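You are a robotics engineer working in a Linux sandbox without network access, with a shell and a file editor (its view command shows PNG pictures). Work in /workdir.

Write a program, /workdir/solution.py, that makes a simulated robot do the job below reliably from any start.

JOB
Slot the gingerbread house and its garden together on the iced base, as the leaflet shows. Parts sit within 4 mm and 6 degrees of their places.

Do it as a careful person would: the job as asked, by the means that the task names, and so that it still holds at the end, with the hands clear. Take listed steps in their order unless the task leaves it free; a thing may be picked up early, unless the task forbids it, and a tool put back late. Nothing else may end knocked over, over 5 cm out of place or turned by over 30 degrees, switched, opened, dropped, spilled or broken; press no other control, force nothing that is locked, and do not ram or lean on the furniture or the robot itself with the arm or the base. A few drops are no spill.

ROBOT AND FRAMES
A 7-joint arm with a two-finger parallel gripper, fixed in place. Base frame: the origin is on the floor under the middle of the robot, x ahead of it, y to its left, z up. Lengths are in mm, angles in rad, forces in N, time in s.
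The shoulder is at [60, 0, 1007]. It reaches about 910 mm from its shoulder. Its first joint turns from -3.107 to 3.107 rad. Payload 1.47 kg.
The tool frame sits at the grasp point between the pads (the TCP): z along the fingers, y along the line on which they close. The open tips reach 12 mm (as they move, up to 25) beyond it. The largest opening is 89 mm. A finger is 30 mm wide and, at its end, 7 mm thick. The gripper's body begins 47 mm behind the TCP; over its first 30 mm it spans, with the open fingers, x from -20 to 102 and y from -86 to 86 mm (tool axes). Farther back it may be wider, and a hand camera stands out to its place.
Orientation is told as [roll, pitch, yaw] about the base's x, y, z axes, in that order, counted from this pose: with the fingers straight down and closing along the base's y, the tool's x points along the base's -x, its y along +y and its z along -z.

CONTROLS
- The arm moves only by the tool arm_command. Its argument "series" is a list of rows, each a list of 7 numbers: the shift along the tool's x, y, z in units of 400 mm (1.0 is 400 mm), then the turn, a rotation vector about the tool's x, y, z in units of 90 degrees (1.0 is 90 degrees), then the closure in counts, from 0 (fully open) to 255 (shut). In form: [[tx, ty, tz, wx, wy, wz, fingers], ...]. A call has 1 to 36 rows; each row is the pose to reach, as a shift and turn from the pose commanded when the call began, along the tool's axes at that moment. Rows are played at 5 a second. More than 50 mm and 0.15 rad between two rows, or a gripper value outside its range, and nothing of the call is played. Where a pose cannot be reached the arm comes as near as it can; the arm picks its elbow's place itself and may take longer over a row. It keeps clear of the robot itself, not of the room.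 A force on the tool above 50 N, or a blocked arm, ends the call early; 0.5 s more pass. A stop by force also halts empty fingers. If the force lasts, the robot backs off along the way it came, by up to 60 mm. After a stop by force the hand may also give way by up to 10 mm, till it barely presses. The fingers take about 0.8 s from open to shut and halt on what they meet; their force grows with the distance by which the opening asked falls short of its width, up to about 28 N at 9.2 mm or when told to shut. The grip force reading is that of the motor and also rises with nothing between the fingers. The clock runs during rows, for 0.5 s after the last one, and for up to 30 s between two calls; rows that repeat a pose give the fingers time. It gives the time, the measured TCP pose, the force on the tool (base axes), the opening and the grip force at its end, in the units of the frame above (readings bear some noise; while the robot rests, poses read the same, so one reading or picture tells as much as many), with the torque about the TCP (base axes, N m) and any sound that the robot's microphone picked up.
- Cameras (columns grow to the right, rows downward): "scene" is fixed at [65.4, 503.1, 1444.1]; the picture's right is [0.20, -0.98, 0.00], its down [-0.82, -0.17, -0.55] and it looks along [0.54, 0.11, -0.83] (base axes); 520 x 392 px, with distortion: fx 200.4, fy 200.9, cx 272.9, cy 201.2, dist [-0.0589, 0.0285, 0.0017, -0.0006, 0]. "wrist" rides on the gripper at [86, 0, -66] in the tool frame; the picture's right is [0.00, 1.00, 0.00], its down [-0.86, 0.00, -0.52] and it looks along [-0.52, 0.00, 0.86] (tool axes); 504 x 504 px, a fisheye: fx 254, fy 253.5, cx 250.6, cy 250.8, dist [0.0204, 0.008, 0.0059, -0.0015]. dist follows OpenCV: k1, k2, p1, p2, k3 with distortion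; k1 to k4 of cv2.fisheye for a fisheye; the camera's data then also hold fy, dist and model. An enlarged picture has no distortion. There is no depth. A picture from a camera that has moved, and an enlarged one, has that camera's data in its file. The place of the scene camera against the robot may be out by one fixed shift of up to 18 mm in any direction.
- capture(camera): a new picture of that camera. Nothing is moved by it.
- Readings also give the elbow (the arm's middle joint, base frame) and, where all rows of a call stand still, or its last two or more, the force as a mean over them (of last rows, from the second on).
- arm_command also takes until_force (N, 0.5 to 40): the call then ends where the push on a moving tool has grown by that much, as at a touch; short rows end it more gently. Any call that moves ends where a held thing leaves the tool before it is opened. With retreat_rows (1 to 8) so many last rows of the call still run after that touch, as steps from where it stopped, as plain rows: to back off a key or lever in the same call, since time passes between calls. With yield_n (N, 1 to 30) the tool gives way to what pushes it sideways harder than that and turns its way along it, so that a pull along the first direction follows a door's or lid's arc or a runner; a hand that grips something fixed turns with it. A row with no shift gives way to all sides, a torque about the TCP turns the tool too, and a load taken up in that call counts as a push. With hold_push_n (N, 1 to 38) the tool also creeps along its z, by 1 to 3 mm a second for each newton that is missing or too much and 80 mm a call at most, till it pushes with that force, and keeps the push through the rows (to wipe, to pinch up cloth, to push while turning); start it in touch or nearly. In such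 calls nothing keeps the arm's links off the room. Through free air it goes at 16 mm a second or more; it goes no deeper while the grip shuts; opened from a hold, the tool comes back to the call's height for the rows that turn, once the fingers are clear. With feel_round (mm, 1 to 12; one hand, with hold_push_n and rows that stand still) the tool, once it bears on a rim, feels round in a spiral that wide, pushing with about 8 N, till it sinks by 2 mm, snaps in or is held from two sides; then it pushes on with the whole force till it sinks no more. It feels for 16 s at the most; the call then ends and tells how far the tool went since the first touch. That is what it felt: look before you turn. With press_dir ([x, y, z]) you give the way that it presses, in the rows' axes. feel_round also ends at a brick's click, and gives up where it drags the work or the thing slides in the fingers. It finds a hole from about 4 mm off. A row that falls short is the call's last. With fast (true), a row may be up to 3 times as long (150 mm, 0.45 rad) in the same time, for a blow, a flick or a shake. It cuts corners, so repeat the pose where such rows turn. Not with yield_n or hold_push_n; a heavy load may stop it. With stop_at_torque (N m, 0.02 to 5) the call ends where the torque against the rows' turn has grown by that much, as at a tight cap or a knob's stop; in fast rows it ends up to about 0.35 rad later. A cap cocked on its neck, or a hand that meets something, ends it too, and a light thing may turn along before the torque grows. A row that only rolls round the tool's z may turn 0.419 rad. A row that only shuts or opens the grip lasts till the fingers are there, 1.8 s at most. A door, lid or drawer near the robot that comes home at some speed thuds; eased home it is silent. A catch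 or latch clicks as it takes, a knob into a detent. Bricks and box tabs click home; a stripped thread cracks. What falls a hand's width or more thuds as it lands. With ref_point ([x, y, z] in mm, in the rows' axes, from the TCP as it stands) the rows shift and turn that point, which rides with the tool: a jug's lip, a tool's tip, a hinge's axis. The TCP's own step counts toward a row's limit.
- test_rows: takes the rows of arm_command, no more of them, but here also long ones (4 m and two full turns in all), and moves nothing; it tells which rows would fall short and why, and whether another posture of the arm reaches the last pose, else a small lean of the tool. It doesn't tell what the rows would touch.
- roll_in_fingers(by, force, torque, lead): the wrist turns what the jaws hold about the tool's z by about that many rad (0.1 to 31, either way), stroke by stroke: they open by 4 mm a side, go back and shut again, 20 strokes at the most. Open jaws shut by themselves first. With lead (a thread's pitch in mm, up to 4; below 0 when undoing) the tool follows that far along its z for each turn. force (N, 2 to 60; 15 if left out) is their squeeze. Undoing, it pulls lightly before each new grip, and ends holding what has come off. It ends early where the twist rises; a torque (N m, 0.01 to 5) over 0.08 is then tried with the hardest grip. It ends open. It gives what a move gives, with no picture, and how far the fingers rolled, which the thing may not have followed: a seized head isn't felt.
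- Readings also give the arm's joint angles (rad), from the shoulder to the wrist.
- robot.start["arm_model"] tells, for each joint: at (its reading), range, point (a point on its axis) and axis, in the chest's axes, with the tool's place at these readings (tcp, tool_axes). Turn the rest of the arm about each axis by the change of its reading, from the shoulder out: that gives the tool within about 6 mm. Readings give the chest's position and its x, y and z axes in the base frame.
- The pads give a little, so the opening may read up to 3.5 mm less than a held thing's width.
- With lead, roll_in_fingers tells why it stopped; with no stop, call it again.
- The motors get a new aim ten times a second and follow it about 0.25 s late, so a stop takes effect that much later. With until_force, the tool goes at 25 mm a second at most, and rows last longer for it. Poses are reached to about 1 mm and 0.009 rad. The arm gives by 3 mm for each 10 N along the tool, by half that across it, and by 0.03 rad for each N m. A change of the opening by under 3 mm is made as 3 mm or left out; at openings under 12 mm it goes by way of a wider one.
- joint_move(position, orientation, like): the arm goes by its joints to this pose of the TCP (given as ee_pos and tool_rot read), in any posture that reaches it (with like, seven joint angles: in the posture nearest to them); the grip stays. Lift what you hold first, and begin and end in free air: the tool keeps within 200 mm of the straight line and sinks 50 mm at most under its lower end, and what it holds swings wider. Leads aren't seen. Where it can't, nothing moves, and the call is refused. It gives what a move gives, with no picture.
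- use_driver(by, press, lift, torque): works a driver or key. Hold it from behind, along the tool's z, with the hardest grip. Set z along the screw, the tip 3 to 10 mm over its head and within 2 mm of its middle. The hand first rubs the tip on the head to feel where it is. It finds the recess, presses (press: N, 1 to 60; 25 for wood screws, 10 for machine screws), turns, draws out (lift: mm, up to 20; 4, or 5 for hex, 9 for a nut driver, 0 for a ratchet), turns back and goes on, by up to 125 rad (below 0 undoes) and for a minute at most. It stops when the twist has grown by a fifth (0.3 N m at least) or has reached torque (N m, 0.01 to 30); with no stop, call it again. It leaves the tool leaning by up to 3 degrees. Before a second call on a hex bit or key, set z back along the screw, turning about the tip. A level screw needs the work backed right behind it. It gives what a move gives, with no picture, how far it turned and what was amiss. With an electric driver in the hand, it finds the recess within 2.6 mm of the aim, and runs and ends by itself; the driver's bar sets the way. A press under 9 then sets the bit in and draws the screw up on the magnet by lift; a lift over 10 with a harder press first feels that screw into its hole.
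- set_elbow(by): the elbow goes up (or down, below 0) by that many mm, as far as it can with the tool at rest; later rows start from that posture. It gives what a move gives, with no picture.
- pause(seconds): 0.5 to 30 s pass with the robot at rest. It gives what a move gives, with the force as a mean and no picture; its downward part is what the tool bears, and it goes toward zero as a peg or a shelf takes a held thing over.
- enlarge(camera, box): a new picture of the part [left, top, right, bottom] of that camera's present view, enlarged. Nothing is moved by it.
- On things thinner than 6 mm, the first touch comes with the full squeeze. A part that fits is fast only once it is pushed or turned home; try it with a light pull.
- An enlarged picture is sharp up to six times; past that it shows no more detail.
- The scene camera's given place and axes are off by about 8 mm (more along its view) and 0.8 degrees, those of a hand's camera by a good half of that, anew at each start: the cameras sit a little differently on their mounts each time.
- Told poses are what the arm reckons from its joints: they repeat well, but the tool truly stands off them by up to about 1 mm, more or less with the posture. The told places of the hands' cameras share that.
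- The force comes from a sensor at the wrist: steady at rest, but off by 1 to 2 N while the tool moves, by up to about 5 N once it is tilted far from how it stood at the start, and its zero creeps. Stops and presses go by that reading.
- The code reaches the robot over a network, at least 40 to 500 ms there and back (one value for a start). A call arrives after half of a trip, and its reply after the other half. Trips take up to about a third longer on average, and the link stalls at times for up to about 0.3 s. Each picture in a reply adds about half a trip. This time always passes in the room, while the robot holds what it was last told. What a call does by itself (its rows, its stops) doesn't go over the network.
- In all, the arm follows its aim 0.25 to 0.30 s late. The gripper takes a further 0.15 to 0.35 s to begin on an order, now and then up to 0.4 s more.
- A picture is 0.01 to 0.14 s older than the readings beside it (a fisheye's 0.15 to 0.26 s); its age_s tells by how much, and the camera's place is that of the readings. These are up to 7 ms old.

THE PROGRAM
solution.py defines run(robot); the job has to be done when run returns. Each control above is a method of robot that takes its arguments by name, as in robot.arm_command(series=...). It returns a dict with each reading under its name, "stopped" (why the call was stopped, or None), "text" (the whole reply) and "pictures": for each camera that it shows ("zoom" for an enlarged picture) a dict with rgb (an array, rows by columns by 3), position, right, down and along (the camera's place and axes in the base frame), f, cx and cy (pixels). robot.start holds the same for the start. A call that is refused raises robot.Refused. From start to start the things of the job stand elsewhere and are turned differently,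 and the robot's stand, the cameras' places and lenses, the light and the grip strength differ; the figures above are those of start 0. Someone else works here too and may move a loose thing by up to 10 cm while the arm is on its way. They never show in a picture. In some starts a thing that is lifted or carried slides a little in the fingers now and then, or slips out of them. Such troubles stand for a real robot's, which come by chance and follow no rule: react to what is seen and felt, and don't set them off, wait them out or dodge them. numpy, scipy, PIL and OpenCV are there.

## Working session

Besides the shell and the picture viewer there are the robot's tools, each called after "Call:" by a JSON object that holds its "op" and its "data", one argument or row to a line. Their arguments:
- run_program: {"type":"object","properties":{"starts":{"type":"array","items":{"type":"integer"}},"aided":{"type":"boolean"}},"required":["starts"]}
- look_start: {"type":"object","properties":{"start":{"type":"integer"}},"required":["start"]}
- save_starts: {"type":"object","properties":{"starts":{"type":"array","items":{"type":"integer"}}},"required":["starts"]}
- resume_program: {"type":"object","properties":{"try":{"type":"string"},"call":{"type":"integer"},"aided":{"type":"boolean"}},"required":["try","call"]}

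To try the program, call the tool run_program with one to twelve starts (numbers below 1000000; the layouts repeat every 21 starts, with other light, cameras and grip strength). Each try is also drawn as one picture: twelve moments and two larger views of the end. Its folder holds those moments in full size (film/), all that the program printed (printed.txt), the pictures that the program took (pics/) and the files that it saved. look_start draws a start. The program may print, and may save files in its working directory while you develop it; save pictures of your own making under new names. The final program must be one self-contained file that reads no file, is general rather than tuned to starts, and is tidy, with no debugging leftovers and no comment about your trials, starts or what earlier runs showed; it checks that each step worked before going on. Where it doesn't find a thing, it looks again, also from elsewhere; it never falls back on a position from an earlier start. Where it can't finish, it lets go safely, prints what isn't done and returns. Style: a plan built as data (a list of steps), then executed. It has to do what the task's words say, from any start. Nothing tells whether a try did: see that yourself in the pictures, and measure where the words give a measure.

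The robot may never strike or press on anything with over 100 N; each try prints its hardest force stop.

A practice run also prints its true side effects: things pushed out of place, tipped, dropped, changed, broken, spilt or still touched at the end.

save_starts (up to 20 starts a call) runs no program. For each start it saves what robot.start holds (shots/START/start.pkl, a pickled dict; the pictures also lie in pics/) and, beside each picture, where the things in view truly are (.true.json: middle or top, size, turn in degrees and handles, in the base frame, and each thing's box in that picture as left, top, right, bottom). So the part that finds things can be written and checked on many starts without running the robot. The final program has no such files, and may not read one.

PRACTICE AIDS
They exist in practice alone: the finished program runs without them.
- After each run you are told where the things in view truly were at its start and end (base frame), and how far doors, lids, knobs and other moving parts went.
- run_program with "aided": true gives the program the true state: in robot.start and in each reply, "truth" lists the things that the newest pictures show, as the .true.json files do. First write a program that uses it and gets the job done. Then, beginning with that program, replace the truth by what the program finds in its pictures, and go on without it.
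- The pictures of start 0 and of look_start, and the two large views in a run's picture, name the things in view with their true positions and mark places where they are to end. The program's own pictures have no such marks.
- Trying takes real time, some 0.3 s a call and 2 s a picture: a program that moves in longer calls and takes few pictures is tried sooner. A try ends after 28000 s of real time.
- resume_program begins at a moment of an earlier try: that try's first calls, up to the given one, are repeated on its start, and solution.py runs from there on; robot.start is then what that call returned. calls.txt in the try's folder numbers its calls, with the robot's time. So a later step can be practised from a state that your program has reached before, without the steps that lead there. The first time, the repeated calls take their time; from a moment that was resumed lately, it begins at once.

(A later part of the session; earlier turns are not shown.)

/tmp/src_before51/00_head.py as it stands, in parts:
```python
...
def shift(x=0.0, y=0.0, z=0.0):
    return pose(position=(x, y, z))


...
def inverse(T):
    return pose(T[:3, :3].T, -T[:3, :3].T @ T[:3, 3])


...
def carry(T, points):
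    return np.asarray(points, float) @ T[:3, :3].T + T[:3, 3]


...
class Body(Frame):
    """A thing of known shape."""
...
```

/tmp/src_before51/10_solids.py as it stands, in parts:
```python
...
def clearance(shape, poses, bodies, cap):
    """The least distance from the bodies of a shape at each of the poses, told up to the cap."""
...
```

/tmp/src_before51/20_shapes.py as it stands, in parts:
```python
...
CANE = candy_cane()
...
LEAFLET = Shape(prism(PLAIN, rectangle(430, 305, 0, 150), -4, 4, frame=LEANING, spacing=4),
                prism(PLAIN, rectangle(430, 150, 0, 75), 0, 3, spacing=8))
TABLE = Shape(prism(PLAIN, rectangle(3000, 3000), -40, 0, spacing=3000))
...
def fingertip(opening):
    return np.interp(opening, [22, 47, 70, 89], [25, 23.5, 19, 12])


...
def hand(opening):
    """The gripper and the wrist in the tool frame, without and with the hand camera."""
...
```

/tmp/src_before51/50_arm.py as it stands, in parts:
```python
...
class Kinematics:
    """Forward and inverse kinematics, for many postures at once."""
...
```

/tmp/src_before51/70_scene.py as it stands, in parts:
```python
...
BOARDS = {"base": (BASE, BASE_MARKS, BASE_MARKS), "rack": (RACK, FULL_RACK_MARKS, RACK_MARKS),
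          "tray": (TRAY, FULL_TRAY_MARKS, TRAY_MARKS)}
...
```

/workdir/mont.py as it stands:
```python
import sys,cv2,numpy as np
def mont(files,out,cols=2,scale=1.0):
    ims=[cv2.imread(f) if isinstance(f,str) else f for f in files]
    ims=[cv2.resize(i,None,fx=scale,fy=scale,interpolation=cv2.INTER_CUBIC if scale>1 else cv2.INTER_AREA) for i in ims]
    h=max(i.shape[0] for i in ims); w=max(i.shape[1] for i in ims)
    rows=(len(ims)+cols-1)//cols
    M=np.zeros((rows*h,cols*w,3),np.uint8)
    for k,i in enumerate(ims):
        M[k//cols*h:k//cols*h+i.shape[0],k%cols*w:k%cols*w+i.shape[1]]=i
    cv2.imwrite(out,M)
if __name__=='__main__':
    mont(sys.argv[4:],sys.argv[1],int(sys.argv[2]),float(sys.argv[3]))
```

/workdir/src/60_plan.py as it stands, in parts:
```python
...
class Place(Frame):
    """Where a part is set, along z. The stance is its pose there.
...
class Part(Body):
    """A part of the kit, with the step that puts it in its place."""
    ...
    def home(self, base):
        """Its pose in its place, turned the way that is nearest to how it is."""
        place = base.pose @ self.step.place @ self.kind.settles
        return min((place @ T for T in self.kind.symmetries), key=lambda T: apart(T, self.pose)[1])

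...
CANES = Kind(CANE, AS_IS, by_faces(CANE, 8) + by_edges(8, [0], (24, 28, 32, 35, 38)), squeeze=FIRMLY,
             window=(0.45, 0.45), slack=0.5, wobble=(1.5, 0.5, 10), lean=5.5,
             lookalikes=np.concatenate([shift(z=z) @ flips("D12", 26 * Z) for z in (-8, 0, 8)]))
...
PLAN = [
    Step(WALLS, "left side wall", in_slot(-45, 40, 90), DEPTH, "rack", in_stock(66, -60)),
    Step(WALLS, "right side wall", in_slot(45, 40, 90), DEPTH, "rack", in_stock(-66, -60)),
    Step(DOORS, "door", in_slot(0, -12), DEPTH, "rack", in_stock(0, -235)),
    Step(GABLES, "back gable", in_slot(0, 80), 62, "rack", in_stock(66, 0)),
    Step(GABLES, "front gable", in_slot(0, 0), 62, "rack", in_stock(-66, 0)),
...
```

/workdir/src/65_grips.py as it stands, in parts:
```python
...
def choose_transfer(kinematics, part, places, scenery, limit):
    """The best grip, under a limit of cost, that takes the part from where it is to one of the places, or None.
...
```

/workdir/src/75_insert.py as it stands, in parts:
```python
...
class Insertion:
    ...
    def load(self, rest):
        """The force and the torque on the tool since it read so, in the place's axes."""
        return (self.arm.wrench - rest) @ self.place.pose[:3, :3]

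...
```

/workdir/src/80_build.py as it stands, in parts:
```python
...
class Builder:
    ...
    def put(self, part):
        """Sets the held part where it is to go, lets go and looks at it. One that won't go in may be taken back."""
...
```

```bash
cd /workdir && cat src/70_scene.py
```

```text
# ---------------------------------------------------------------------------------------------
# Looking, and getting about
# ---------------------------------------------------------------------------------------------

class Eyes:
    """Takes the pictures."""

    def __init__(self, robot, arm):
        self.robot, self.arm, self.wide = robot, arm, robot.start["pictures"]
        self.told_mount = inverse(arm.pose) @ told_pose(self.wide["wrist"])
        self.cameras = {"wrist": Camera(self.told_mount), "scene": Camera(np.eye(4))}
        for name, camera in self.cameras.items():
            camera.gains = grey_gains(self.wide[name]["rgb"])

    def view(self, name, picture):
        carrier = Frame(self.arm.pose if name == "wrist" else told_pose(picture))
        shape = hand(round(self.arm.opening))[name == "scene"]
        return View(picture, self.cameras[name], carrier, Body("hand", shape, self.arm.pose))

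    def look(self, name, points=None):
        """A view from that camera, enlarged round the points where they are in sight."""
        wide = self.view(name, self.wide[name])
        places = np.zeros((0, 2)) if points is None else wide.project(points)
        places = places[wide.shows(places, 0)]
        if len(places):
            size = int(np.clip(np.ptp(places, axis=0).max(), 84, 300))
            corner = np.clip((places.min(0) + places.max(0) - size) / 2, 0, (wide.width - size, wide.height - size))
            left, top = corner.astype(int).tolist()
            picture = self.robot.enlarge(camera=name, box=[left, top, left + size, top + size])["pictures"]["zoom"]
        else:
            picture = self.robot.capture(camera=name)["pictures"][name]
        if name == "wrist":
            self.arm.sighted(told_pose(picture) @ inverse(self.told_mount))
        return self.view(name, picture)


def around(body, margin):
    """The corners of a box round the body."""
    return carry(body.pose, list(product(*zip(body.shape.low - margin, body.shape.high + margin))))


def side_in_sight(part, lenses, bodies):
    """How much of a part's side, or of the snowman's face, can be seen from each of the lenses' places."""
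    points = carry(part.pose, part.shape.points[::len(part.shape.points) // 24 + 1])
    sights = unit(lenses[:, None] - points)
    rays = points[:, None] + sights[:, :, None] * np.arange(5, 125, 5)[:, None]
    size, facing = part.shape.high - part.shape.low, sights @ part.pose[:3, :2]
    seen = -2 * facing[..., 1] if part.kind is SNOWMEN else np.abs(facing) @ unit(size[1::-1])
    for body in bodies:
        if body is not part and body.shape.distance(carry(inverse(body.pose), points), 90).min() < 90:
            seen *= body.shape.distance(carry(inverse(body.pose), rays), 1).min(-1) > 0
    return seen.mean(1)


class Mover:
    """Takes the hand, and what it holds, from place to place without touching anything."""

    ROOM = 16.0
    LENS = np.array([86.0, 0.0, -66.0])
    UNSEEN = (Body("loose things", TABLE, shift(z=TABLE_HEIGHT + 52)),)

    def __init__(self, arm, bodies):
        self.arm, self.kinematics, self.bodies = arm, arm.kinematics, bodies

    def room(self, poses, cap=ROOM, also=()):
        arm, poses = self.arm, np.reshape(poses, (-1, 4, 4))
        others = [body for body in self.bodies if not body.rides_on(arm.tool)] + list(also)
        moving = [(hand(round(arm.opening))[1], np.eye(4))]
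        moving += [(body.shape, inverse(arm.pose) @ body.pose) for body in self.bodies if body.rides_on(arm.tool)]
        return np.min([clearance(shape, poses @ T, others, cap) for shape, T in moving], 0)

    def reaches(self, poses):
        return self.kinematics.postures(poses)[1].max() < np.inf

    def passable(self, poses, room):
        steps = np.array(steps_through(poses, 12, 0.08))
        return self.kinematics.stretch(steps).max() < 642 and self.room(steps, room + 0.1).min() >= room

    def ways_out(self, T):
        """Poses in free air to which a straight move leads from the pose, with their distances, the nearest first."""
        room, outward = min(6, self.room(T)[0]) - 1, self.kinematics.outward(T[:3, 3])
        moves = np.array(list(product((0, 35, 70, 110, 160, 230), (0, 60, 140, -70))))
        distances = np.abs(moves) @ (1, 1.5)
        ways = np.array([shift(*(lift * Z - pull * outward)) @ T for lift, pull in moves])
        free = (self.kinematics.postures(ways)[1] < np.inf) & (self.room(ways, also=self.UNSEEN) >= self.ROOM)
        return [(distances[k], ways[k]) for k in np.argsort(distances) if free[k] and (
            distances[k] == 0 or self.kinematics.stretch(T) > 640 or self.passable([T, ways[k]], room))]

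    def route(self, goal):
        """Poses that lead to the goal; none if no way is free."""
        arm = self.arm
        windings, (distance, angle) = arm.windings(goal, self.kinematics.postures(goal)[0][0]), apart(arm.pose, goal)
        if distance < 130 and angle < 0.5 and not windings:
            if self.passable([arm.pose, goal], min(6, *self.room([arm.pose, goal])) - 1.5):
                return [goal]
        pairs = product(self.ways_out(arm.pose), self.ways_out(goal))
        for (_, out), (_, back) in sorted(pairs, key=lambda pair: pair[0][0] + pair[1][0]):
            sweep = arm.sweep(out, back, windings)
            if self.reaches(sweep[::2]) and self.passable(sweep, self.ROOM - 1):
                return sweep + [goal]
        return []

    def travel(self, goal):
        arm = self.arm
        if not self.reaches(goal):
            raise Trouble("a pose is out of reach")
        for attempt in range(3):
            if self.kinematics.swivel(arm.joints) > 0.35:
                arm.raise_elbow()
            if attempt == 2 or (arm.is_tangled() and (attempt or apart(arm.pose, goal)[0] > 130)):
                self.untangle()
            route = self.route(goal)
            if route and arm.follow(route):
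                return
            if arm.stopped if route else not self.ways_out(goal):
                break
        raise Trouble("the arm didn't get through")

    def lookout(self, heading, lean):
        """The pose, high up, from which the hand camera looks over the table in that direction."""
        foot = shift(*self.kinematics.points[1, :2]) @ turn(Z, np.clip(heading, -2, 2))
        return foot @ shift(330 + 160 * lean, 0, TABLE_HEIGHT + 370) @ tool_turn(0, lean)

    def untangle(self):
        """Goes by the joints, in short stages and along the clearest curve, into the usual posture high up."""
        arm, kinematics = self.arm, self.kinematics
        arm.follow([way for _, way in self.ways_out(arm.pose)[:1]])
        goal = kinematics.postures(self.lookout(bearing(kinematics.outward(arm.pose[:3, 3])), 0))[0][0]
        bulges = np.random.default_rng(0).normal(size=(120, 1, 7)) * np.linspace(0, 0.7, 120)[:, None, None]
        shares = np.linspace(0, 1, 17)[1:, None] ** 1.5
        curves = arm.joints + shares * (goal - arm.joints) + np.sin(np.pi * shares ** 0.7) * bulges
        curves = np.clip(curves, kinematics.low - 0.1, kinematics.high + 0.1)
        tools, points, _ = kinematics.forward(curves.reshape(-1, 7))
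        inward = np.linalg.norm(np.stack([tools[:, :2, 3], points[:, 6, :2]]) - kinematics.points[1, :2], axis=2).min(0)
        danger = (ramp(-self.room(tools, 50), -50, 0) ** 2 + ramp(-inward, -260, -120) ** 2
                  + ramp(-points[:, 3, 2], -TABLE_HEIGHT - 220, -TABLE_HEIGHT - 80) ** 2)
        best = np.argmin(danger.reshape(len(curves), -1).sum(1) + 0.1 * np.linalg.norm(bulges[:, 0], axis=1))
        for k, (T, joints) in enumerate(zip(tools.reshape(len(curves), -1, 4, 4)[best], curves[best]), 1):
            if k == len(shares) or np.abs(joints - arm.joints).max() > 0.3:
                if not arm.jump(T, joints) and arm.stopped:
                    break

    def vantages(self, point, distances, part=None):
        """Goes to one pose after another from which the hand camera sees the point, each from a new side.

        With a part, it prefers poses that show the part's side.
        """
        outward, used = bearing(self.kinematics.outward(point)), []
        leans = [(0, 0), (40, 0), (55, 0)] + [(25, towards) for towards in range(0, 360, 60)]
        turns = np.array([tool_turn(outward + yaw * DEG, lean * DEG, outward + towards * DEG)
                          for yaw in range(-140, 141, 35) for lean, towards in leans])
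        sights = unit([(-0.18, 0, 1)] + ([(-0.3, -0.8, 1), (-0.3, 0.8, 1)] if part else []))

        def angles(A, B):
            return np.arccos(np.clip((np.einsum("kij,ij->k", A[:, :3, :3], B[:3, :3]) - 1) / 2, -1, 1))

        for distance in distances:
            poses = np.concatenate([shift(*point) @ turns @ shift(*-self.LENS - distance * sight) for sight in sights])
            lenses = carry_many(poses, self.LENS[None])[:, 0]
            costs = self.kinematics.postures(poses)[1] + 0.5 * leaning(poses) + 0.3 * angles(poses, self.arm.pose)
            for T, lens in used:
                same_side = unit(lenses - point) @ unit(lens - point)
                costs += 2 * ramp(-angles(poses, T), -1.6, 0) + 3 * ramp(same_side, 0.8, 1)
            if part:
                costs -= 7 * side_in_sight(part, lenses, self.bodies)
            costs[self.room(poses, 30) < 30] = np.inf
            for k in np.argsort(costs)[:min(6, np.isfinite(costs).sum())]:
                try:
                    self.travel(poses[k])
                except Trouble:
                    continue
                used.append((poses[k], lenses[k]))
                yield
                break

    def overview(self, heading, lean):
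        T = self.lookout(heading, lean)
        if self.arm.pose[2, 3] < TABLE_HEIGHT + 340 or not self.arm.jump(T, self.kinematics.postures(T)[0][0]):
            self.travel(T)


# ---------------------------------------------------------------------------------------------
# Keeping track of where things are
# ---------------------------------------------------------------------------------------------

# Each board's shape, its marks while nothing has been taken from it, and those that last.
BOARDS = {"base": (BASE, BASE_MARKS, BASE_MARKS), "rack": (RACK, FULL_RACK_MARKS, RACK_MARKS),
          "tray": (TRAY, FULL_TRAY_MARKS, TRAY_MARKS)}
ON_TABLE = freedom((5, 5, 0.03), (0.03, 0.03, 1.5))
JUST_MEASURED = freedom((1.5, 1.5, 0.03), (0.03, 0.03, 0.4))
UNDER_HAND = freedom((5, 5, 1), (0.15, 0.15, 1.5))
ARM_ERROR = freedom(0.5, 0.12)


class Scene:
    """Finds the things on the table and measures them."""

    def __init__(self, eyes, mover):
        self.eyes, self.mover, self.bodies = eyes, mover, mover.bodies
        self.table = Body("table", TABLE, shift(z=TABLE_HEIGHT))
        self.boards = {name: Body(name, shape, np.eye(4)) for name, (shape, *_) in BOARDS.items()}
        self.base, self.leaflet = self.boards["base"], Body("leaflet", LEAFLET, np.eye(4))
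        self.parts = [Part(step, step.stock, self.boards[step.board]) if step.board else Part(step, np.eye(4))
                      for step in PLAN]
        self.bodies.append(self.table)
        self.surveyed = False

    def load(self, board):
        return [board] + [part for part in self.parts if part.parent is board]

    def know(self, *bodies):
        self.bodies += [body for body in bodies if body not in self.bodies]

    def forget(self, body):
        self.bodies[:] = [other for other in self.bodies if other is not body]

    def fit(self, views, bodies, free, reach, priors=None):
        """A fit in which boards lie level on the table, and the fixed camera may be a little off."""
        height, fixed = self.table.position[2], self.eyes.cameras["scene"]
        level = {board: spot(*board.position[:2], height - board.shape.low[2], bearing(board.pose[:, 0]))
                 for board in self.boards.values() if board in free}
        if any(view.camera is fixed for view in views):
            free = {fixed: freedom(1.5, 0.02)} | free
        return Fit(views, bodies, free, self.bodies, reach, level | (priors or {}))

    def look_over(self, turns, lean=25):
        """Wide views of the table from high up, round the direction of the base."""
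        heading, views = bearing(self.mover.kinematics.outward(self.base.position)), []
        for angle in turns:
            with suppress(Trouble):
                self.mover.overview(heading + angle * DEG, lean * DEG)
            views.append(self.eyes.look("wrist"))
        return views

    def survey(self):
        """Finds the boards and the leaflet, and calibrates both cameras on them."""
        eyes, height = self.eyes, self.table.position[2]
        first = [eyes.view(name, picture) for name, picture in eyes.wide.items()]
        self.base.local = max((vote([view], BASE_MARKS, height) for view in first), key=lambda found: found[0])[1]
        views = self.look_over((0,), 50) + self.look_over((40, 0, -40))
        stock = [board for board in self.boards.values() if board is not self.base]
        self.sketch([self.base] + stock, views)
        self.find_board(self.base, self.calibrate)
        self.sketch(stock, views)
        for board in stock:
            self.find_board(board, self.measure_board)
        self.calibrate_fixed_camera()
        self.surveyed = True
        return views

    def sketch(self, boards, views):
        """Finds about where these boards and the leaflet are."""
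        for board in boards:
            self.guess_board(board, views)
            self.know(*self.load(board))
        self.leaflet.local = vote(views, LEAFLET_MARKS, self.table.position[2], 100, 6)[1]
        self.forget(self.leaflet)
        if clearance(LEAFLET, self.leaflet.pose, self.boards.values(), 5)[0] > -5:
            self.know(self.leaflet)

    def guess_board(self, board, views):
        _, at_first, lasting = BOARDS[board.name]
        pattern, near = (lasting, board.pose) if self.surveyed else (at_first, None)
        board.local = vote(views, pattern, self.table.position[2], near=near)[1] @ shift(z=BOARD)

    def find_board(self, board, measure):
        """Measures a board where it should be; if it isn't there, looks for it, farther round each time."""
        last = board.local
        for turns in ((), (0, 40, -40), (80, 20, -20, -80), (120, 60, -60, -120)):
            if turns:
                self.guess_board(board, self.look_over(turns))
            if measure(board):
                return
            board.local = last
        raise Trouble(f"the {board.name} isn't to be seen")

    def calibrate(self, base):
        """Measures the base from several sides, and with it the hand camera's mount and colour cast.

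        Each view by itself tells where the base is from the camera. That gives the start for a fit to all.
        """
        camera, told, sightings = self.eyes.cameras["wrist"], self.eyes.told_mount, {}
        for _ in self.mover.vantages(base.position, (320, 220, 220, 220, 260, 260)):
            view, last = self.eyes.look("wrist", carry(base.pose, BASE.points)), base.local
< truncated lines 285-316 >
..., 25)) for board in self.boards.values()]
        self.balance(views[0])
        for view in views:
            view.balance()
        seen, guessed = vote(views[:1], BASE_MARKS, self.table.position[2])
        offset = self.base.position - guessed[:3, 3] - BOARD * Z
        if seen > 0.5 and np.linalg.norm(offset) < 50:
            camera.local = shift(*(offset @ views[0].pose[:3, :3]))
        bodies = [body for board in self.boards.values() for body in self.load(board)]
        self.fit(views, bodies, {camera: freedom(15, 1)}, 14, {camera: np.eye(4)})

    def measure_board(self, board):
        """Measures a board and what stands on it from above. Tells whether it is there."""
        for _ in self.mover.vantages(carry(board.pose, board.shape.centre), (320, 260)):
            view = self.eyes.look("wrist", around(board, 20))
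            fit = self.fit([view], self.load(board), {board: freedom((10, 10, 1.5), (0.15, 0.15, 3))}, 16)
            found, shares = np.array([fit.support(body) for body in self.load(board)]).T
            if (found[0] > 80 and shares[0] > 0.65) or found.sum() > 0.5 * (found / (shares + 1e-9)).sum() + 20:
                return True
        return False

    def misfits(self, board):
        """The parts on a board that a look from above doesn't show as they should be."""
        for _ in self.mover.vantages(carry(board.pose, board.shape.centre), (300,)):
            fit = self.fit([self.eyes.look("wrist", around(board, 20))], self.load(board), {board: ON_TABLE}, 8)
            return [part for part in self.load(board)[1:] if fit.support(part)[1] < 0.5]
        return []

    def measure(self, part, closely):
        """Measures a part where it should be, or from afar its board. Tells whether it is there."""
        board = part.parent
        view = self.eyes.look("wrist", around(part, 90 if board and not closely else 30))
        if not board:
            part.put(part.pose, Frame(shift(*part.middle)))
            fit = self.fit([view], [part], {part.parent: ON_TABLE}, 6 if closely else 10)
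        elif closely:
            fit = self.fit([view], self.load(board), {part: part.kind.play, board: JUST_MEASURED}, 3.5)
        else:
            fit = self.fit([view], self.load(board), {board: ON_TABLE}, 10)
        found = fit.finds(part) or (board and not closely and fit.finds(board))
        if not found:
            fit.undo()
        part.put(part.pose, board)
        return found

    def measure_held(self, part, place, wary):
        """Measures how the part lies in the fingers, and the board under it. Tells whether the board is there.

        The hand camera judges heights poorly. So the part is taken to sit as deep in the fingers as it
        did, unless a wary look with both cameras shows plainly that it has slid.
        """
        board, goal, hold = place.parent, Body("", part.shape, place.goal()), part.parent
        near = [body for body in self.load(board)[1:] if np.linalg.norm(body.position - goal.position) < 110]
        view = self.eyes.look("wrist", np.r_[around(part, 8), around(goal, 20)])

        def fitted(views, slid, reach):
            free = {board: UNDER_HAND, hold: hold.play(slid)} | {body: freedom(0.5, 0.3) for body in near}
            fit = self.fit(views, [board, part] + near, free, reach, {hold: hold.likeliest()})
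            found = any(fit.finds(body) for body in [board] + near)
            fit.undo(near if found else free)
            return fit, found

        if wary and hold.flat:
            fit, _ = fitted([view, self.eyes.look("scene", around(goal, 70))], True, 8)
            slip = between(fit.before[hold], hold.local)
            if not (fit.finds(part) and (hold.felt or slip[2] < -4 or abs(slip[4]) > 2.3 * DEG)):
                hold.local = fit.before[hold]
        fit, found = fitted([view], False, 5)
        if part.kind is CANES and hold.flat:
            self.count_stripes(view, part, fit.before[hold])
        hold.measured |= found
        return found

    def count_stripes(self, view, cane, before):
        """Finds the tilt of a held cane. Its stripes look alike, so the fit starts from several."""
        hold, results = cane.parent, []
        start = before @ shift(y=between(before, hold.local)[1])
        for angle in (0, 3, -3, 6, -6):
            hold.local = start @ turn(Y, angle * DEG)
            fit = self.fit([view], [cane], {hold: freedom((1.5, 0.05, 0.02), (0.15, 3, 0.15))}, 2.5, {hold: start})
            results.append((fit.support(cane)[0] * (1 - 0.01 * abs(angle)), hold.local))
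        hold.local = max(results, key=lambda result: result[0])[1]

    def examine(self, part, from_here=False):
        """Tells whether a part is about where it should be, and measures it."""
        if part.kind is not SNOWMEN:
            return bool(self.look_round(part, from_here))
        for _ in range(3):
            views = self.look_round(part)
            if not views:
                return False
            before = part.pose
            if not self.find_nose(part, views):
                part.local = part.local @ turn(Z, 120 * DEG)
            if apart(before, part.pose)[1] < 25 * DEG:
                break
        return True

    def align(self, views, point):
        """Brings views into agreement by the board that is nearest to the point, if they show it."""
        board = min(self.boards.values(), key=lambda body: body.shape.distance(carry(inverse(body.pose), [point]), 500))
        fit = self.fit(views, [board], {board: ON_TABLE} | {view.carrier: ARM_ERROR for view in views}, 4)
        fit.undo([board] if fit.finds(board) else None)

    def look_round(self, part, from_here=False):
        """Measures a part from two sides. Returns the views, if they show it."""
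        points, board = around(part, 25 if part.parent else 35), part.parent
        views = [self.eyes.look("wrist", points)] if from_here else []
        for _ in self.mover.vantages(points.mean(0), [200] * (2 - len(views)), part):
            views.append(self.eyes.look("wrist", points))
        if not views:
            return []
        free = {part: part.kind.misfit if board else freedom(3, 5)}
        if board:
            free |= {board: ON_TABLE} | {view.carrier: ARM_ERROR for view in views}
        else:
            self.align(views, part.middle)
        believed, best, found = part.local, 0.0, {}
        for k, upset in enumerate(AS_IS + part.kind.upsets):
            part.local = believed @ upset
            fit = self.fit(views, self.load(board) if board else [part], free, 6)
            share = fit.support(part)[1] - 0.15 * (k > 0)
            if fit.finds(part) and share > max(best, 0.4) and not (board and fit.doubts(part)):
                best, found = share, {frame: frame.local for frame in free}
            fit.undo()
            if best > 0.65:
                break
        for frame, local in ({part: believed} | found).items():
            frame.local = local
        if found and not board:
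            self.lay_level(part)
        return views if found else []

    def relief(self):
        """The height of the table, or of a board, in each cell of the map, and whether a slot is there."""
        height, boards = self.table.position[2], self.boards.values()
        low, high = (np.array([board.shape.distance(carry(inverse(board.pose), plane(height + z))) < 0
                               for board in boards]) for z in (4, 16))
        relief = np.max([np.where(cells, board.position[2], height) for cells, board in zip(low, boards)], 0)
        return relief, maximum_filter((low & ~high).any(0), 3)

    def lay_level(self, part):
        """Takes a part that is seen all but at rest on the table or on a board to lie just so."""
        up, middle = part.level_side(), part.middle
        if up is not None:
            T = stood(part.shape, turn(np.cross(up, Z), 1) @ pose(part.pose[:3, :3]))
            ground = [self.table] + list(self.boards.values())
            for floor in [body.position[2] for body in ground]:
                there = shift(*middle[:2], floor) @ T
                if abs(carry(there, part.shape.centre)[2] - middle[2]) < 3:
                    if abs(clearance(part.shape, there, ground, 1)[0]) < 0.5:
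                        return part.put(there)

    def find(self, part, views=()):
        """Searches for a part that isn't where it should be. Tells whether it is found."""
        self.forget(part)
        tried = []
        for point in self.hunches(part, views):
            if sum(np.linalg.norm(point - other) < 30 for other in tried) < 2:
                tried.append(point)
                if self.identify(part, point):
                    return True
        return False

    def hunches(self, part, views):
        """Where to look for a part: wherever something stands out, and on the boards.

        With no views to start from, the part was seen before, and the search spreads from there.
        """
        height, last = self.table.position[2] + 28, None if views else part.middle[:2]
        if not views:
            yield np.r_[last, height]
        for turns in ((0, 40, -40), (20, -20, -65, 65), (0, 45, 90, -45, -90)):
            points = list(self.oddities(views or self.look_over(turns), height)[:4])
            points += [np.r_[carry(board.pose, board.shape.centre)[:2], height] for board in self.boards.values()]
            yield from points if last is None else sorted(points, key=lambda point: np.linalg.norm(point[:2] - last))
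            views = ()

    def oddities(self, views, height):
        """Points within reach where the views show something unknown on the table, the plainest first."""
        known, cells = [body for body in self.bodies if body is not self.table], plane(height)
        busy, seen = sum(corners_and_curves(view, view.cover(known + [view.hand], 4) | view.cover(
            [body for body in known if body is self.leaflet], 20), height) for view in views)
        reach = np.linalg.norm((cells - self.mover.kinematics.points[1])[..., :2], axis=-1)
        score = busy / (seen + 1) * (reach > 250) * (reach < 950)
        for body in known:
            if body.parent is None:
                margin = 28 if body is self.leaflet else 8
                score *= body.shape.distance(carry(inverse(body.pose), cells - 18 * Z), 30) > margin
        peaks = (score == maximum_filter(score, 19)) & (score > 0.03)
        return cells[peaks][np.argsort(-score[peaks])]

    def identify(self, part, point):
        """Looks from several sides whether the part is near the point, and measures how it lies.

        Where something like it shows, but not how it lies, it looks again, at that thing's side. Those
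        views tell more, so less of the outline has to fit.
        """
        views, close = [], part.shape.radius + 55
        for count, radius, least in ((3, 140, 0.55), (2, close, 0.5), (2, close, 0.44)):
            area = point + np.c_[np.r_[circle(radius), circle(radius / 2)], np.zeros(48)]
            vantages = self.mover.vantages(point, [240] * count, part if views else None)
            views = views[-2:] + [self.eyes.look("wrist", area) for _ in vantages]
            if len(views) < 2:
                return False
            self.align(views, point)
            likely, fits = self.recognise(part, point, views, least)
            if fits:
                self.know(part)
                if part.kind is SNOWMEN:
                    self.find_nose(part, views)
                if self.examine(part):
                    return True
                self.forget(part)
            if not (likely or fits):
                return False
            point = part.middle
        return False

    def recognise(self, part, point, views, least):
        """Tells whether the views show something like the part, and whether so much of its outline fits.

        If either is so, it puts the part there.
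        """
        known = [body for body in self.bodies if body is not self.table]
        ghost, middle = Body(part.name, part.shape, np.eye(4)), shift(*part.shape.centre)

        def tried(T, reach=4):
            ghost.put(T, Frame(T @ middle))
            fit = Fit(views, [ghost], {ghost.parent: freedom(4, 6)}, self.bodies + [ghost], reach)
            found, share = fit.support(ghost)
            if part.kind is CANES:
                share = min(share, 1.6 * fit.support(ghost, top=40)[1])
            gap = clearance(part.shape, ghost.pose, self.bodies, 10)[0]
            adrift = max(ramp(gap, 2.5, 8), ramp(-gap, 2, 4))
            points = carry(ghost.pose, part.shape.points)
            found *= all(np.mean(body.shape.distance(carry(inverse(body.pose), points)) < 1) < 0.6
                         for body in known if isinstance(body, Part))
            found *= np.linalg.norm(ghost.position[:2] - self.mover.kinematics.points[1, :2]) < 950
            enough = found > 30 and share > (0.44 if found > 250 else least)
            return found * share ** 2 * (1 - 0.8 * adrift), enough, ghost.pose

        def best(results):
            return max(results, key=lambda result: result[0])

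        sheets = [Sheet(view, part.shape, point, known) for view in views]
        step = part.step
        homes = [self.base.pose @ step.place] + ([self.boards[step.board].pose @ step.stock] if step.board else [])
        poses = np.array(likely_poses(sheets, part.kind, point, homes, *self.relief()) + [part.pose])
        agreement = sum(sheet.agreement(poses) for sheet in sheets)
        first = best(map(tried, poses))
        alike = first[2] @ part.kind.lookalikes
        alike = alike[np.argsort(-sum(sheet.agreement(alike) for sheet in sheets))[:24]]
        result = best([first, *map(tried, alike)])
        _, fits, T = result if result[1] else best([result] + [tried(T, 0.12 * part.shape.radius + 3) for T in poses])
        likely = agreement.max() > 0.3
        if fits or likely:
            part.put(T if fits else poses[agreement.argmax()])
        return likely, fits

    def find_nose(self, snowman, views):
        """Turns the snowman about his axis to where the views show his nose. Tells whether they do."""
        angles, nose = np.arange(0, 360, 1.5) * DEG, np.array([(0, -y, 38) for y in (12.2, 13.2, 14.2)])
        points = carry_many(snowman.pose @ np.array([turn(Z, angle) for angle in angles]), nose)
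        score = np.zeros(len(angles))
        for view in views:
            depth, _ = view.trace(points[:, 1], [Body("", Shape(*SNOWMAN.solids[:-1]), snowman.pose)])
            clear = depth > np.linalg.norm(points[:, 1] - view.pose[:3, 3], axis=1)
            score += clear * likeness(ORANGE, view.sample(view.project(points))).mean(1)
        score = gaussian_filter1d(score, 2.5, mode="wrap")
        if score.max() > 0.25:
            snowman.local = snowman.local @ turn(Z, angles[score.argmax()])
        return score.max() > 0.25
```

```bash
cd /workdir && sed -n '/^class Arm/,$p' src/50_arm.py; tail -22 src/60_plan.py; sed -n '/def candy_cane/,/^$/p' src/20_shapes.py; cat dev/mkresume.py; grep -h -A1 "MOVE.*cane" runs/053_*/dev.log | grep grip | cut -c1-140
```

```text
class Arm:
    """Commands the robot and keeps its latest readings.

    Rows count from the pose last commanded, about which the readings scatter. That pose, the aim,
    is reckoned from the rows sent and from the mean of the readings since the last long move. The
    hand camera's pictures tell the tool's pose a little differently, and all poses go by them.
    """

    def __init__(self, robot):
        self.robot, self.kinematics, self.tool = robot, Kinematics(robot.start), Frame(np.eye(4))
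        self.offset = np.eye(4)
        self.take(robot.start)
        self.closure = self.counts(self.opening)

    @property
    def pose(self):
        return self.tool.local

    def take(self, reply, aim=None):
        angles, position = reply["tool_rot"], reply["ee_pos"]
        self.reading = pose(Rotation.from_euler("xyz", angles).as_matrix(), position) @ FINGERS_DOWN
        self.tool.local = self.reading @ self.offset
        self.wrench = np.array([reply["ft_force"], 1000 * np.array(reply["ft_torque"])])
        self.joints, self.opening = np.array(reply["joint angles"]), reply["gripper_width"]
        self.stopped, self.grip_force = reply.get("stopped"), reply["grip_force"]
        if aim is None or self.stopped or apart(aim, self.aim)[0] > 20 or apart(aim, self.pose)[0] > 2:
            self.aim, self.readings = self.pose, 1
        else:
            self.readings = min(self.readings + 1, 4)
            self.aim = aim @ twist(between(aim, self.pose) / self.readings)

    def sighted(self, T):
        """Takes up the tool's pose as a picture tells it."""
        offset = inverse(self.reading) @ T
        self.aim, self.offset, self.tool.local = self.aim @ inverse(self.offset) @ offset, offset, T

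    @staticmethod
    def counts(opening):
        return int(np.interp(opening, [0, 22.4, 30, 47.3, 88.8], [255, 190, 170, 120, 0]))

    def send(self, poses, **options):
        """One call with a row for each pose. Tells whether nothing stopped it."""
        scale = np.r_[[400] * 3, [np.pi / 2] * 3]
        rows = [(between(self.aim, T) / scale).tolist() + [self.closure] for T in poses]
        self.take(self.robot.arm_command(series=rows, **options), poses[-1])
        return not self.stopped

    def follow(self, poses, step=36.0, swing=0.12, **options):
        """Goes through the poses and comes to rest. Tells whether it got to the last one."""
        poses = list(poses)
        while poses:
            poses = steps_through([self.aim] + poses, step, swing)
            far = [apart(self.aim, T)[1] > 2.6 or apart(self.aim, T)[0] > 395 for T in poses[:34]] + [True]
            rows, poses = poses[:far.index(True)], poses[far.index(True):]
            if not self.send(rows + rows[-1:] * (0 if poses else 2), **options):
                return False
            if apart(self.pose, rows[-1])[0] > 8:
                return False
        return True

    def settle(self, T, away):
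        """Goes to a pose close by. The arm ignores tiny steps, so it comes to it from a little way off."""
        aside = shift(*(2.5 * away)) @ T @ turn(T[:3, :3].T @ away, 1.25 * DEG)
        return self.send(steps_through([self.aim, aside], 8, 0.05) + [aside, T, T, T])

    def fingers(self, opening):
        self.closure = self.counts(opening)
        aim, readings = self.aim, self.readings
        if self.send([aim]):
            self.aim, self.readings = aim, readings

    def pinch(self, width, squeeze, force=13):
        """Closes the fingers by the squeeze past a width, and anew, more tightly, till they press about so hard."""
        self.fingers(width - squeeze)
        for _ in range(2):
            if self.holds(width) and self.grip_force < force - 3:
                squeeze += (force - self.grip_force) / 2.6
                self.fingers(width + 2)
                self.fingers(width - squeeze)

    def holds(self, width):
        """Tells whether the fingers press on something of about that width."""
        dropped = "left" in str(self.stopped)
        return self.grip_force > 1 and max(3, width - 4.5) < self.opening < width + 2.5 and not dropped

    def raise_elbow(self):
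        with suppress(self.robot.Refused):
            self.take(self.robot.set_elbow(by=300))

    def is_tangled(self):
        joints = self.joints
        return joints[5] < 0.1 or np.abs(joints[[0, 4]]).max() > 2.45 or self.kinematics.swivel(joints) > 1.1

    def jump(self, T, joints):
        """Goes to the pose by the joints. Tells whether it got there."""
        angles = Rotation.from_matrix((T @ FINGERS_DOWN)[:3, :3]).as_euler("xyz")
        try:
            self.take(self.robot.joint_move(position=T[:3, 3].tolist(), orientation=angles.tolist(),
                                            like=joints.tolist()))
        except self.robot.Refused:
            return False
        return apart(self.pose, T)[0] < 5

    def sweep(self, start, goal, windings):
        """Poses round the robot from the start to the goal, with whole turns added to the tool's yaw."""
        centre = self.kinematics.points[1] * (1, 1, 0)
        ends = []
        for T in (start, goal):
            x, y, z = T[:3, 3] - centre
            yaw, lean = yaw_and_lean(T)
            ends.append([np.hypot(x, y), np.arctan2(y, x), z, yaw, *lean])
        ends[1][3] = ends[0][3] + wrap(ends[1][3] - ends[0][3]) + 2 * np.pi * windings
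        return [spot(*(centre + (radius * np.cos(angle), radius * np.sin(angle), z))) @ turn(lean, 1) @ tool_turn(yaw)
                for radius, angle, z, yaw, *lean in np.linspace(*ends, 25)]

    def windings(self, goal, joints):
        """The whole turns to add to the tool's yaw, so that the wrist ends as in that posture."""
        yaws = np.unwrap([yaw_and_lean(T)[0] for T in self.kinematics.forward(np.linspace(self.joints, joints, 30))[0]])
        return round((yaws[-1] - yaws[0] - wrap(yaw_and_lean(goal)[0] - yaw_and_lean(self.pose)[0])) / (2 * np.pi))


    Step(ROOFS, "right roof panel", on_slope(1), 11, "tray", shift(64)),
    Step(CHIMNEYS, "chimney", shift(0, 40, 96.9), 0, "tray", shift(0, -177)),
    Step(DARK_TREES, "left dark tree half", in_slot(-102, -35), DEPTH, "rack", in_stock(-34, -120)),
    Step(DARK_TREES, "right dark tree half", in_slot(102, -35), DEPTH, "rack", in_stock(-100, -120)),
    Step(LIGHT_TREES, "left light tree half", in_slot(-102, -35, 90), 66, "rack", in_stock(34, -120)),
    Step(LIGHT_TREES, "right light tree half", in_slot(102, -35, 90), 66, "rack", in_stock(100, -120)),
    Step(CANES, "left candy cane", in_slot(-34, -58, 180), DEPTH, "tray", in_hole(-95.7, -113)),
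    Step(CANES, "right candy cane", in_slot(34, -58), DEPTH, "tray", in_hole(-35.7, -113)),
    Step(FENCES, "left fence", in_slot(-78, -94), DEPTH, "rack", in_stock(66, -180)),
    Step(FENCES, "right fence", in_slot(78, -94), DEPTH, "rack", in_stock(-66, -180)),
]


def propped(x, angle):
    """The foot and the stance of a flat part that leans, at that slope, on the front end of a side wall."""
    return shift(x, -16 - (53 * np.cos(angle) + 3.5) / np.sin(angle)), turn(X, angle - np.pi / 2) @ shift(y=-THICK / 2)


SPARE_SLOTS = [step.place for step in PLAN if step.kind is FENCES]
PROPS = [propped(x, degrees * DEG) for degrees in (55, 45, 65, 38) for x in (45, -45)]


def candy_cane():
    shaft = [(3.7, z) for z in np.linspace(0, 52, 14)]
    solids = [lathe(PLAIN, shaft[::13], sides=16)]
    solids += [lathe(RED, shaft[k:k + 2], sides=16, spacing=1.1) for k in range(1, 13, 2)]
    crook = np.r_[circle(9, 9, 52, 8, np.pi, 0), [(18, 48)]]
    for colour, start, end in zip([RED, WHITE] * 4, crook, crook[1:]):
        frame = shift(start[0], 0, start[1]) @ turn(Y, np.arctan2(*(end - start)))
        solids.append(lathe(colour, [(4, 0), (4, np.linalg.norm(end - start))], frame, 16, 1.1))
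    return Shape(*solids, clarity=0.55)

"""mkresume.py RUN t [RUN t ...]: writes dev/_state.py with the believed state at the first look after time t; prints the call to resume from"""
exec(open('/workdir/dev/S.py').read())
import base64
run,t=sys.argv[1],float(sys.argv[2])
start=run.split('start')[1]
if os.path.exists(f'/workdir/runs/{run}/states.pkl'):
    S=min(pickle.load(open(f'/workdir/runs/{run}/states.pkl','rb')),key=lambda s:abs(s['t']-t))
else:
    L=looks(run); k=max(k for k,l in enumerate(L) if l['t']<=t+0.05)
    s0=pickle.load(open(f'/workdir/shots/{start}/start.pkl','rb'))
    cams={l['cam']:(l['camlocal'],l['gains']) for l in L[:k+2]}
    calls=[l.split() for l in open(f'/workdir/runs/{run}/calls.txt')]
    S=dict(t=t,bodies=L[k+1]['bodies'],cams=cams,start={k:s0[k] for k in ('arm_model','chest axes','chest position')},call=max(int(c[0]) for c in calls if float(c[1])<=t+0.05))
open('/workdir/dev/_state.py','w').write('import pickle, base64\nSTATE = pickle.loads(base64.b64decode(%r))\n'%base64.b64encode(pickle.dumps(S)))
print('resume at call',S['call'],'t',S['t'])
 906.9   grip (array([12.,  0., 72.]), array([-1. ,  0. ,  0.2]), 'lean 12 10 cost 4.2', 'w', np.float64(8.0), 'to', array([-34., -58.,  -9.
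 957.6   grip (array([12.,  0., 72.]), array([-1. ,  0. ,  0.2]), 'lean 12 10 cost 4.2', 'w', np.float64(8.0), 'to', array([ 34., -58.,  -9.
1304.1   grip None 3.0s
1573.3   grip (array([12.,  0., 72.]), array([-1. ,  0. ,  0.2]), 'lean 12 10 cost 4.2', 'w', np.float64(8.0), 'to', array([-34., -58.,  -9.
1624.6   grip (array([12.,  0., 72.]), array([-1. ,  0. ,  0.2]), 'lean 12 10 cost 4.2', 'w', np.float64(8.0), 'to', array([ 34., -58.,  -9.
2253.5   grip None 3.6s
3315.8   grip None 3.5s
1407.1   grip (array([12.,  0., 72.]), array([-1. ,  0. ,  0.2]), 'lean 11 10 cost 4.2', 'w', np.float64(8.0), 'to', array([-34., -58.,  -9.
1460.1   grip (array([12.,  0., 72.]), array([-1. ,  0. ,  0.2]), 'lean 11 10 cost 4.2', 'w', np.float64(8.0), 'to', array([ 34., -58.,  -9.
1044.3   grip (array([12.,  0., 72.]), array([-1. ,  0. ,  0.2]), 'lean 12 10 cost 4.2', 'w', np.float64(8.0), 'to', array([-34., -58.,  -9.
1106.4   grip (array([12.,  0., 72.]), array([-1. ,  0. ,  0.2]), 'lean 12 10 cost 4.2', 'w', np.float64(8.0), 'to', array([ 34., -58.,  -9.
 863.8   grip (array([12.,  0., 72.]), array([-1. ,  0. ,  0.2]), 'lean 12 10 cost 4.2', 'w', np.float64(8.0), 'to', array([-34., -58.,  -9.
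 917.3   grip (array([12.,  0., 72.]), array([-1. ,  0. ,  0.2]), 'lean 12 10 cost 4.2', 'w', np.float64(8.0), 'to', array([ 34., -58.,  -9.
1076.2   grip (array([12.,  0., 72.]), array([-1. ,  0. ,  0.2]), 'lean 12 10 cost 4.2', 'w', np.float64(8.0), 'to', array([-34., -58.,  -9.
1135.0   grip (array([12.,  0., 72.]), array([-1. ,  0. ,  0.2]), 'lean 12 10 cost 4.2', 'w', np.float64(8.0), 'to', array([ 34., -58.,  -9.
 900.9   grip (array([12.,  0., 72.]), array([-1. ,  0. ,  0.2]), 'lean 12 10 cost 4.2', 'w', np.float64(8.0), 'to', array([-34., -58.,  -9.
 950.6   grip (array([12.,  0., 72.]), array([-1. ,  0. ,  0.2]), 'lean 12 10 cost 4.2', 'w', np.float64(8.0), 'to', array([ 34., -58.,  -9.
1094.5   grip (array([12.,  0., 72.]), array([-1. ,  0. ,  0.2]), 'lean 12 10 cost 4.2', 'w', np.float64(8.0), 'to', array([-34., -58.,  -9.
1145.3   grip (array([12.,  0., 72.]), array([-1. ,  0. ,  0.2]), 'lean 12 10 cost 4.2', 'w', np.float64(8.0), 'to', array([ 34., -58.,  -9.
1210.7   grip (array([12.,  0., 72.]), array([-1. ,  0. ,  0.2]), 'lean 12 10 cost 4.2', 'w', np.float64(8.0), 'to', array([-34., -58.,  -9.
1257.9   grip (array([12.,  0., 72.]), array([-1. ,  0. ,  0.2]), 'lean 12 10 cost 4.2', 'w', np.float64(8.0), 'to', array([ 34., -58.,  -9.
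1005.9   grip (array([12.,  0., 72.]), array([-1. ,  0. ,  0.2]), 'lean 12 10 cost 4.2', 'w', np.float64(8.0), 'to', array([-34., -58.,  -9.
1059.7   grip (array([12.,  0., 72.]), array([-1. ,  0. ,  0.2]), 'lean 12 10 cost 4.2', 'w', np.float64(8.0), 'to', array([ 34., -58.,  -9.
```

```bash
cd /workdir && cat dev/S.py | head -40; sed -n '/^def fingertip/,/^class/p' src/*.py | head -50; cat > dev/t80.py <<'E'
exec(open('/workdir/dev/S.py').read())
import time
np.set_printoptions(precision=1,suppress=True,linewidth=160)
S=min(pickle.load(open('/workdir/runs/053_start160/states.pkl','rb')),key=lambda s:abs(s['t']-2253))
kin=Kinematics(S['start'])
table=Body('table',TABLE,shift(z=740)); boards={n:Body(n,s,np.eye(4)) for n,(s,*_) in BOARDS.items()}
parts=[Part(st,np.eye(4)) for st in PLAN]; named={b.name:b for b in parts+list(boards.values())+[table,Body('leaflet',LEAFLET,np.eye(4))]}
for n,T,p in S['bodies']: named[n].put(T)
for n,T,p in S['bodies']: named[n].put(T,named.get(p))
bodies=[named[n] for n,_,_ in S['bodies']]; base=boards['base']
for c in [p for p in parts if p.kind is CANES]:
    seen=c.pose; home=c.home(base); c.put(home,base)
    t=time.time(); tr=choose_transfer(kin,c,[Place(home,base,0)],bodies,np.inf); print(c.name,time.time()-t, tr and (tr.grip[:3,3],tr.grip[:3,0],tr.width,tr.cost))
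    others=[b for b in bodies if b is not c]
    T=home@tr.grip; print('in base',carry(inverse(base.pose),T[:3,3]), fingertip(8),fingertip(18),fingertip(30))
    for op in (18,22,26,30,36):
        print(op,[ (y,round(float(clearance(hand(op)[1],T@shift(y=y),others,20)[0]),1),round(float(clearance(hand(op)[1],T@shift(y=y),[Body('',CANE,seen)],20)[0]),1)) for y in (-8,-4,0,4,8)])
E
python3 dev/t80.py
```

```text
"""offline helpers on top of the sources"""
import glob,sys,os,json,pickle,time
for _f in sorted(glob.glob('/workdir/src/[0-9]*.py')): exec(compile(open(_f).read(),_f,'exec'),globals())
sys.path.insert(0,'/workdir')
from mont import mont
np.set_printoptions(precision=2,suppress=True,linewidth=200)
def loadpic(f):
    d=json.load(open(f[:-4]+'.json'))
    for k in ('position','right','down','along','dist'):
        if k in d: d[k]=np.array(d[k],float)
    d['rgb']=cv2.imread(f)[...,::-1].copy(); d['file']=f; return d
def loadrun(r,kind=''):
    return [loadpic(f) for f in sorted(glob.glob(f'/workdir/runs/{r}/pics/*{kind}.png'),key=lambda f:int(os.path.basename(f).split('_')[0]))]
MOUNT0=pose(Rotation.from_matrix(np.array([[0,1,0],[-0.8557,0,-0.5175],[-0.5175,0,0.8557]]).T).as_matrix(),[86.15,0.1,-66.4])
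def wview(pic,cam,w=89):
    tool=Frame(told_pose(pic)@inverse(MOUNT0)); return View(pic,cam,tool,Body('hand',hand(int(round(w)))[0],np.eye(4),tool))
def draw(view,outlines,s=1.0):
    im=cv2.resize(np.ascontiguousarray(view.picture['rgb'][...,::-1]),None,fx=s,fy=s,interpolation=cv2.INTER_CUBIC)
    for o in outlines:
        if o.view is not view: continue
        u=view.project(carry(o.body.pose,o.points)); m=o.matched() if o.places is not None else np.zeros(len(u))
        for k,(p,g) in enumerate(zip(u,m)):
            cv2.circle(im,tuple(np.round(((p+.5)*s-.5)*4).astype(int).tolist()),4,(255,255,0) if g>.3 else (255,0,255),-1,cv2.LINE_AA,2)
    return im
def ortho(view,T,x0,x1,y0,y1,s):
    xs=np.arange(x0,x1,1/s)+.5/s; ys=np.arange(y1,y0,-1/s)-.5/s
    A,B=np.meshgrid(xs,ys); u=view.project(carry(T,np.stack([A,B,0*A],-1))).astype(np.float32)
    return cv2.remap(np.ascontiguousarray(view.picture['rgb'][...,::-1]),u[...,0],u[...,1],cv2.INTER_CUBIC)
def grid(im,x0,x1,y0,y1,s,step=10,lab=20):
    ov=im.copy()
    for x in range(int(np.ceil(x0/step))*step,int(x1)+1,step):
        u=int(round((x-x0)*s-.5)); cv2.line(ov,(u,0),(u,im.shape[0]),(255,255,0),1)
    for y in range(int(np.ceil(y0/step))*step,int(y1)+1,step):
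        v=int(round((y1-y)*s-.5)); cv2.line(ov,(0,v),(im.shape[1],v),(255,255,0),1)
    im=cv2.addWeighted(ov,0.3,im,0.7,0)
    for x in range(int(np.ceil(x0/lab))*lab,int(x1)+1,lab): cv2.putText(im,str(x),(int((x-x0)*s)+1,12),0,0.4,(0,255,255),1)
    for y in range(int(np.ceil(y0/lab))*lab,int(y1)+1,lab): cv2.putText(im,str(y),(1,int((y1-y)*s)-2),0,0.4,(0,255,255),1)
    return im
def looks(run):
    """the views that Eyes.look took, with the bodies as then believed"""
def fingertip(opening):
    return np.interp(opening, [22, 47, 70, 89], [25, 23.5, 19, 12])


@lru_cache(maxsize=10)
def hand(opening):
    """The gripper and the wrist in the tool frame, without and with the hand camera."""
    pad, tip = opening / 2, fingertip(opening)
    knuckle = np.interp(opening, [0, 22, 47, 89], [53, 62, 73, 86])
    solids = list(WRIST)
    for side in (-1, 1):
        links = [(pad + 1, tip - 40), (pad + 16, tip - 38), (pad + 22, tip - 44), (knuckle - 6, tip - 62),
                 (knuckle, tip - 68), (knuckle, tip - 80), (pad + 1, tip - 80)]
        solids += [prism(BLACK, rectangle(30, 7, 0, side * (pad + 3.5)), tip - 40, tip, spacing=3),
                   prism(BLACK, rectangle(20, 7, 0, side * (pad + 10.5)), tip - 45, tip - 8, spacing=3),
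                   prism(BLACK, np.multiply(links, (side, 1)), -18, 18, frame=SIDEWAYS, spacing=3)]
    return Shape(*solids), Shape(*solids, HAND_CAMERA)


# ---------------------------------------------------------------------------------------------
# Pictures
# ---------------------------------------------------------------------------------------------

def likeness(colour, pixels):
    """How much white-balanced pixels, with white near 1, look like one of the kit's colours."""
    top, bottom = pixels.max(-1), pixels.min(-1)
    red, green, blue = np.moveaxis(pixels, -1, 0)
    hue = np.arctan2(np.sqrt(3) * (green - blue), 2 * red - green - blue) / DEG
    strength = (top - bottom) / (top + 0.05)

    def tinted(low, high, least, soft=5):
        return ramp(hue, low - soft, low) * ramp(-hue, -high - soft, -high) * ramp(strength, 0.6 * least, least)

    if colour == BROWN:
        return tinted(13, 36, 0.33)
    if colour == ORANGE:
        return tinted(20, 45, 0.5)
    if colour == RED:
        return tinted(-14, 6, 0.4)
    if colour == PINK:
        return np.maximum(tinted(-14, 6, 0.4), tinted(-18, 26, 0.16, 8) * ramp(-strength, -0.55, -0.45))
    if colour == LIGHT_GREEN:
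        return tinted(72, 108, 0.35, 8)
    if colour == DARK_GREEN:
        return tinted(120, 160, 0.45, 8)
    if colour == MINT:
        return tinted(115, 165, 0.13, 12) * ramp(-strength, -0.55, -0.42) * ramp(top, 0.2, 0.35)
    if colour == CHOCOLATE:
        return ramp(-top, -0.5, -0.35)
    return ramp(-strength, -0.2, -0.1) * ramp(top, 0.35, 0.55)
left candy cane 2.6635677814483643 (array([12.3,  0. , 65.8]), array([-1. ,  0. ,  0.2]), np.float64(8.0), np.float64(3.932459296748369))
in base [-52.1 -58.   55.3] 25.0 25.0 24.52
18 [(-8, 0.8, 2.0), (-4, 3.0, -2.2), (0, 5.5, -3.6), (4, 7.8, -3.6), (8, 9.2, -3.6)]
22 [(-8, -0.7, 4.0), (-4, 1.8, -0.2), (0, 4.3, -3.6), (4, 6.7, -3.6), (8, 7.3, -3.6)]
26 [(-8, -1.4, 6.0), (-4, 0.7, 2.0), (0, 3.2, -2.2), (4, 5.7, -3.6), (8, 5.7, -3.6)]
30 [(-8, -1.7, 8.0), (-4, -0.3, 4.0), (0, 2.2, -0.2), (4, 4.8, -3.6), (8, 4.3, -3.6)]
36 [(-8, -3.2, 11.0), (-4, -1.0, 7.0), (0, 0.8, 3.0), (4, 2.9, -1.2), (8, 3.7, -3.6)]
right candy cane 0.46710205078125 (array([12.3,  0. , 65.8]), array([-1. ,  0. ,  0.2]), np.float64(8.0), np.float64(3.9370659174941256))
in base [ 52.1 -58.   55.3] 25.0 25.0 24.52
18 [(-8, 9.0, -3.6), (-4, 7.7, -3.6), (0, 5.5, -3.6), (4, 3.1, -2.4), (8, 0.4, 1.8)]
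22 [(-8, 7.2, -3.6), (-4, 6.6, -3.6), (0, 4.4, -3.6), (4, 1.8, -0.4), (8, -0.3, 3.8)]
26 [(-8, 5.5, -3.6), (-4, 5.7, -3.6), (0, 3.2, -2.4), (4, 0.6, 1.8), (8, -1.2, 5.8)]
30 [(-8, 4.2, -3.6), (-4, 4.7, -3.6), (0, 2.2, -0.4), (4, -0.3, 3.8), (8, -1.7, 7.8)]
36 [(-8, 3.6, -3.6), (-4, 3.1, -1.4), (0, 0.3, 2.8), (4, -1.0, 6.8), (8, -3.2, 10.8)]
```

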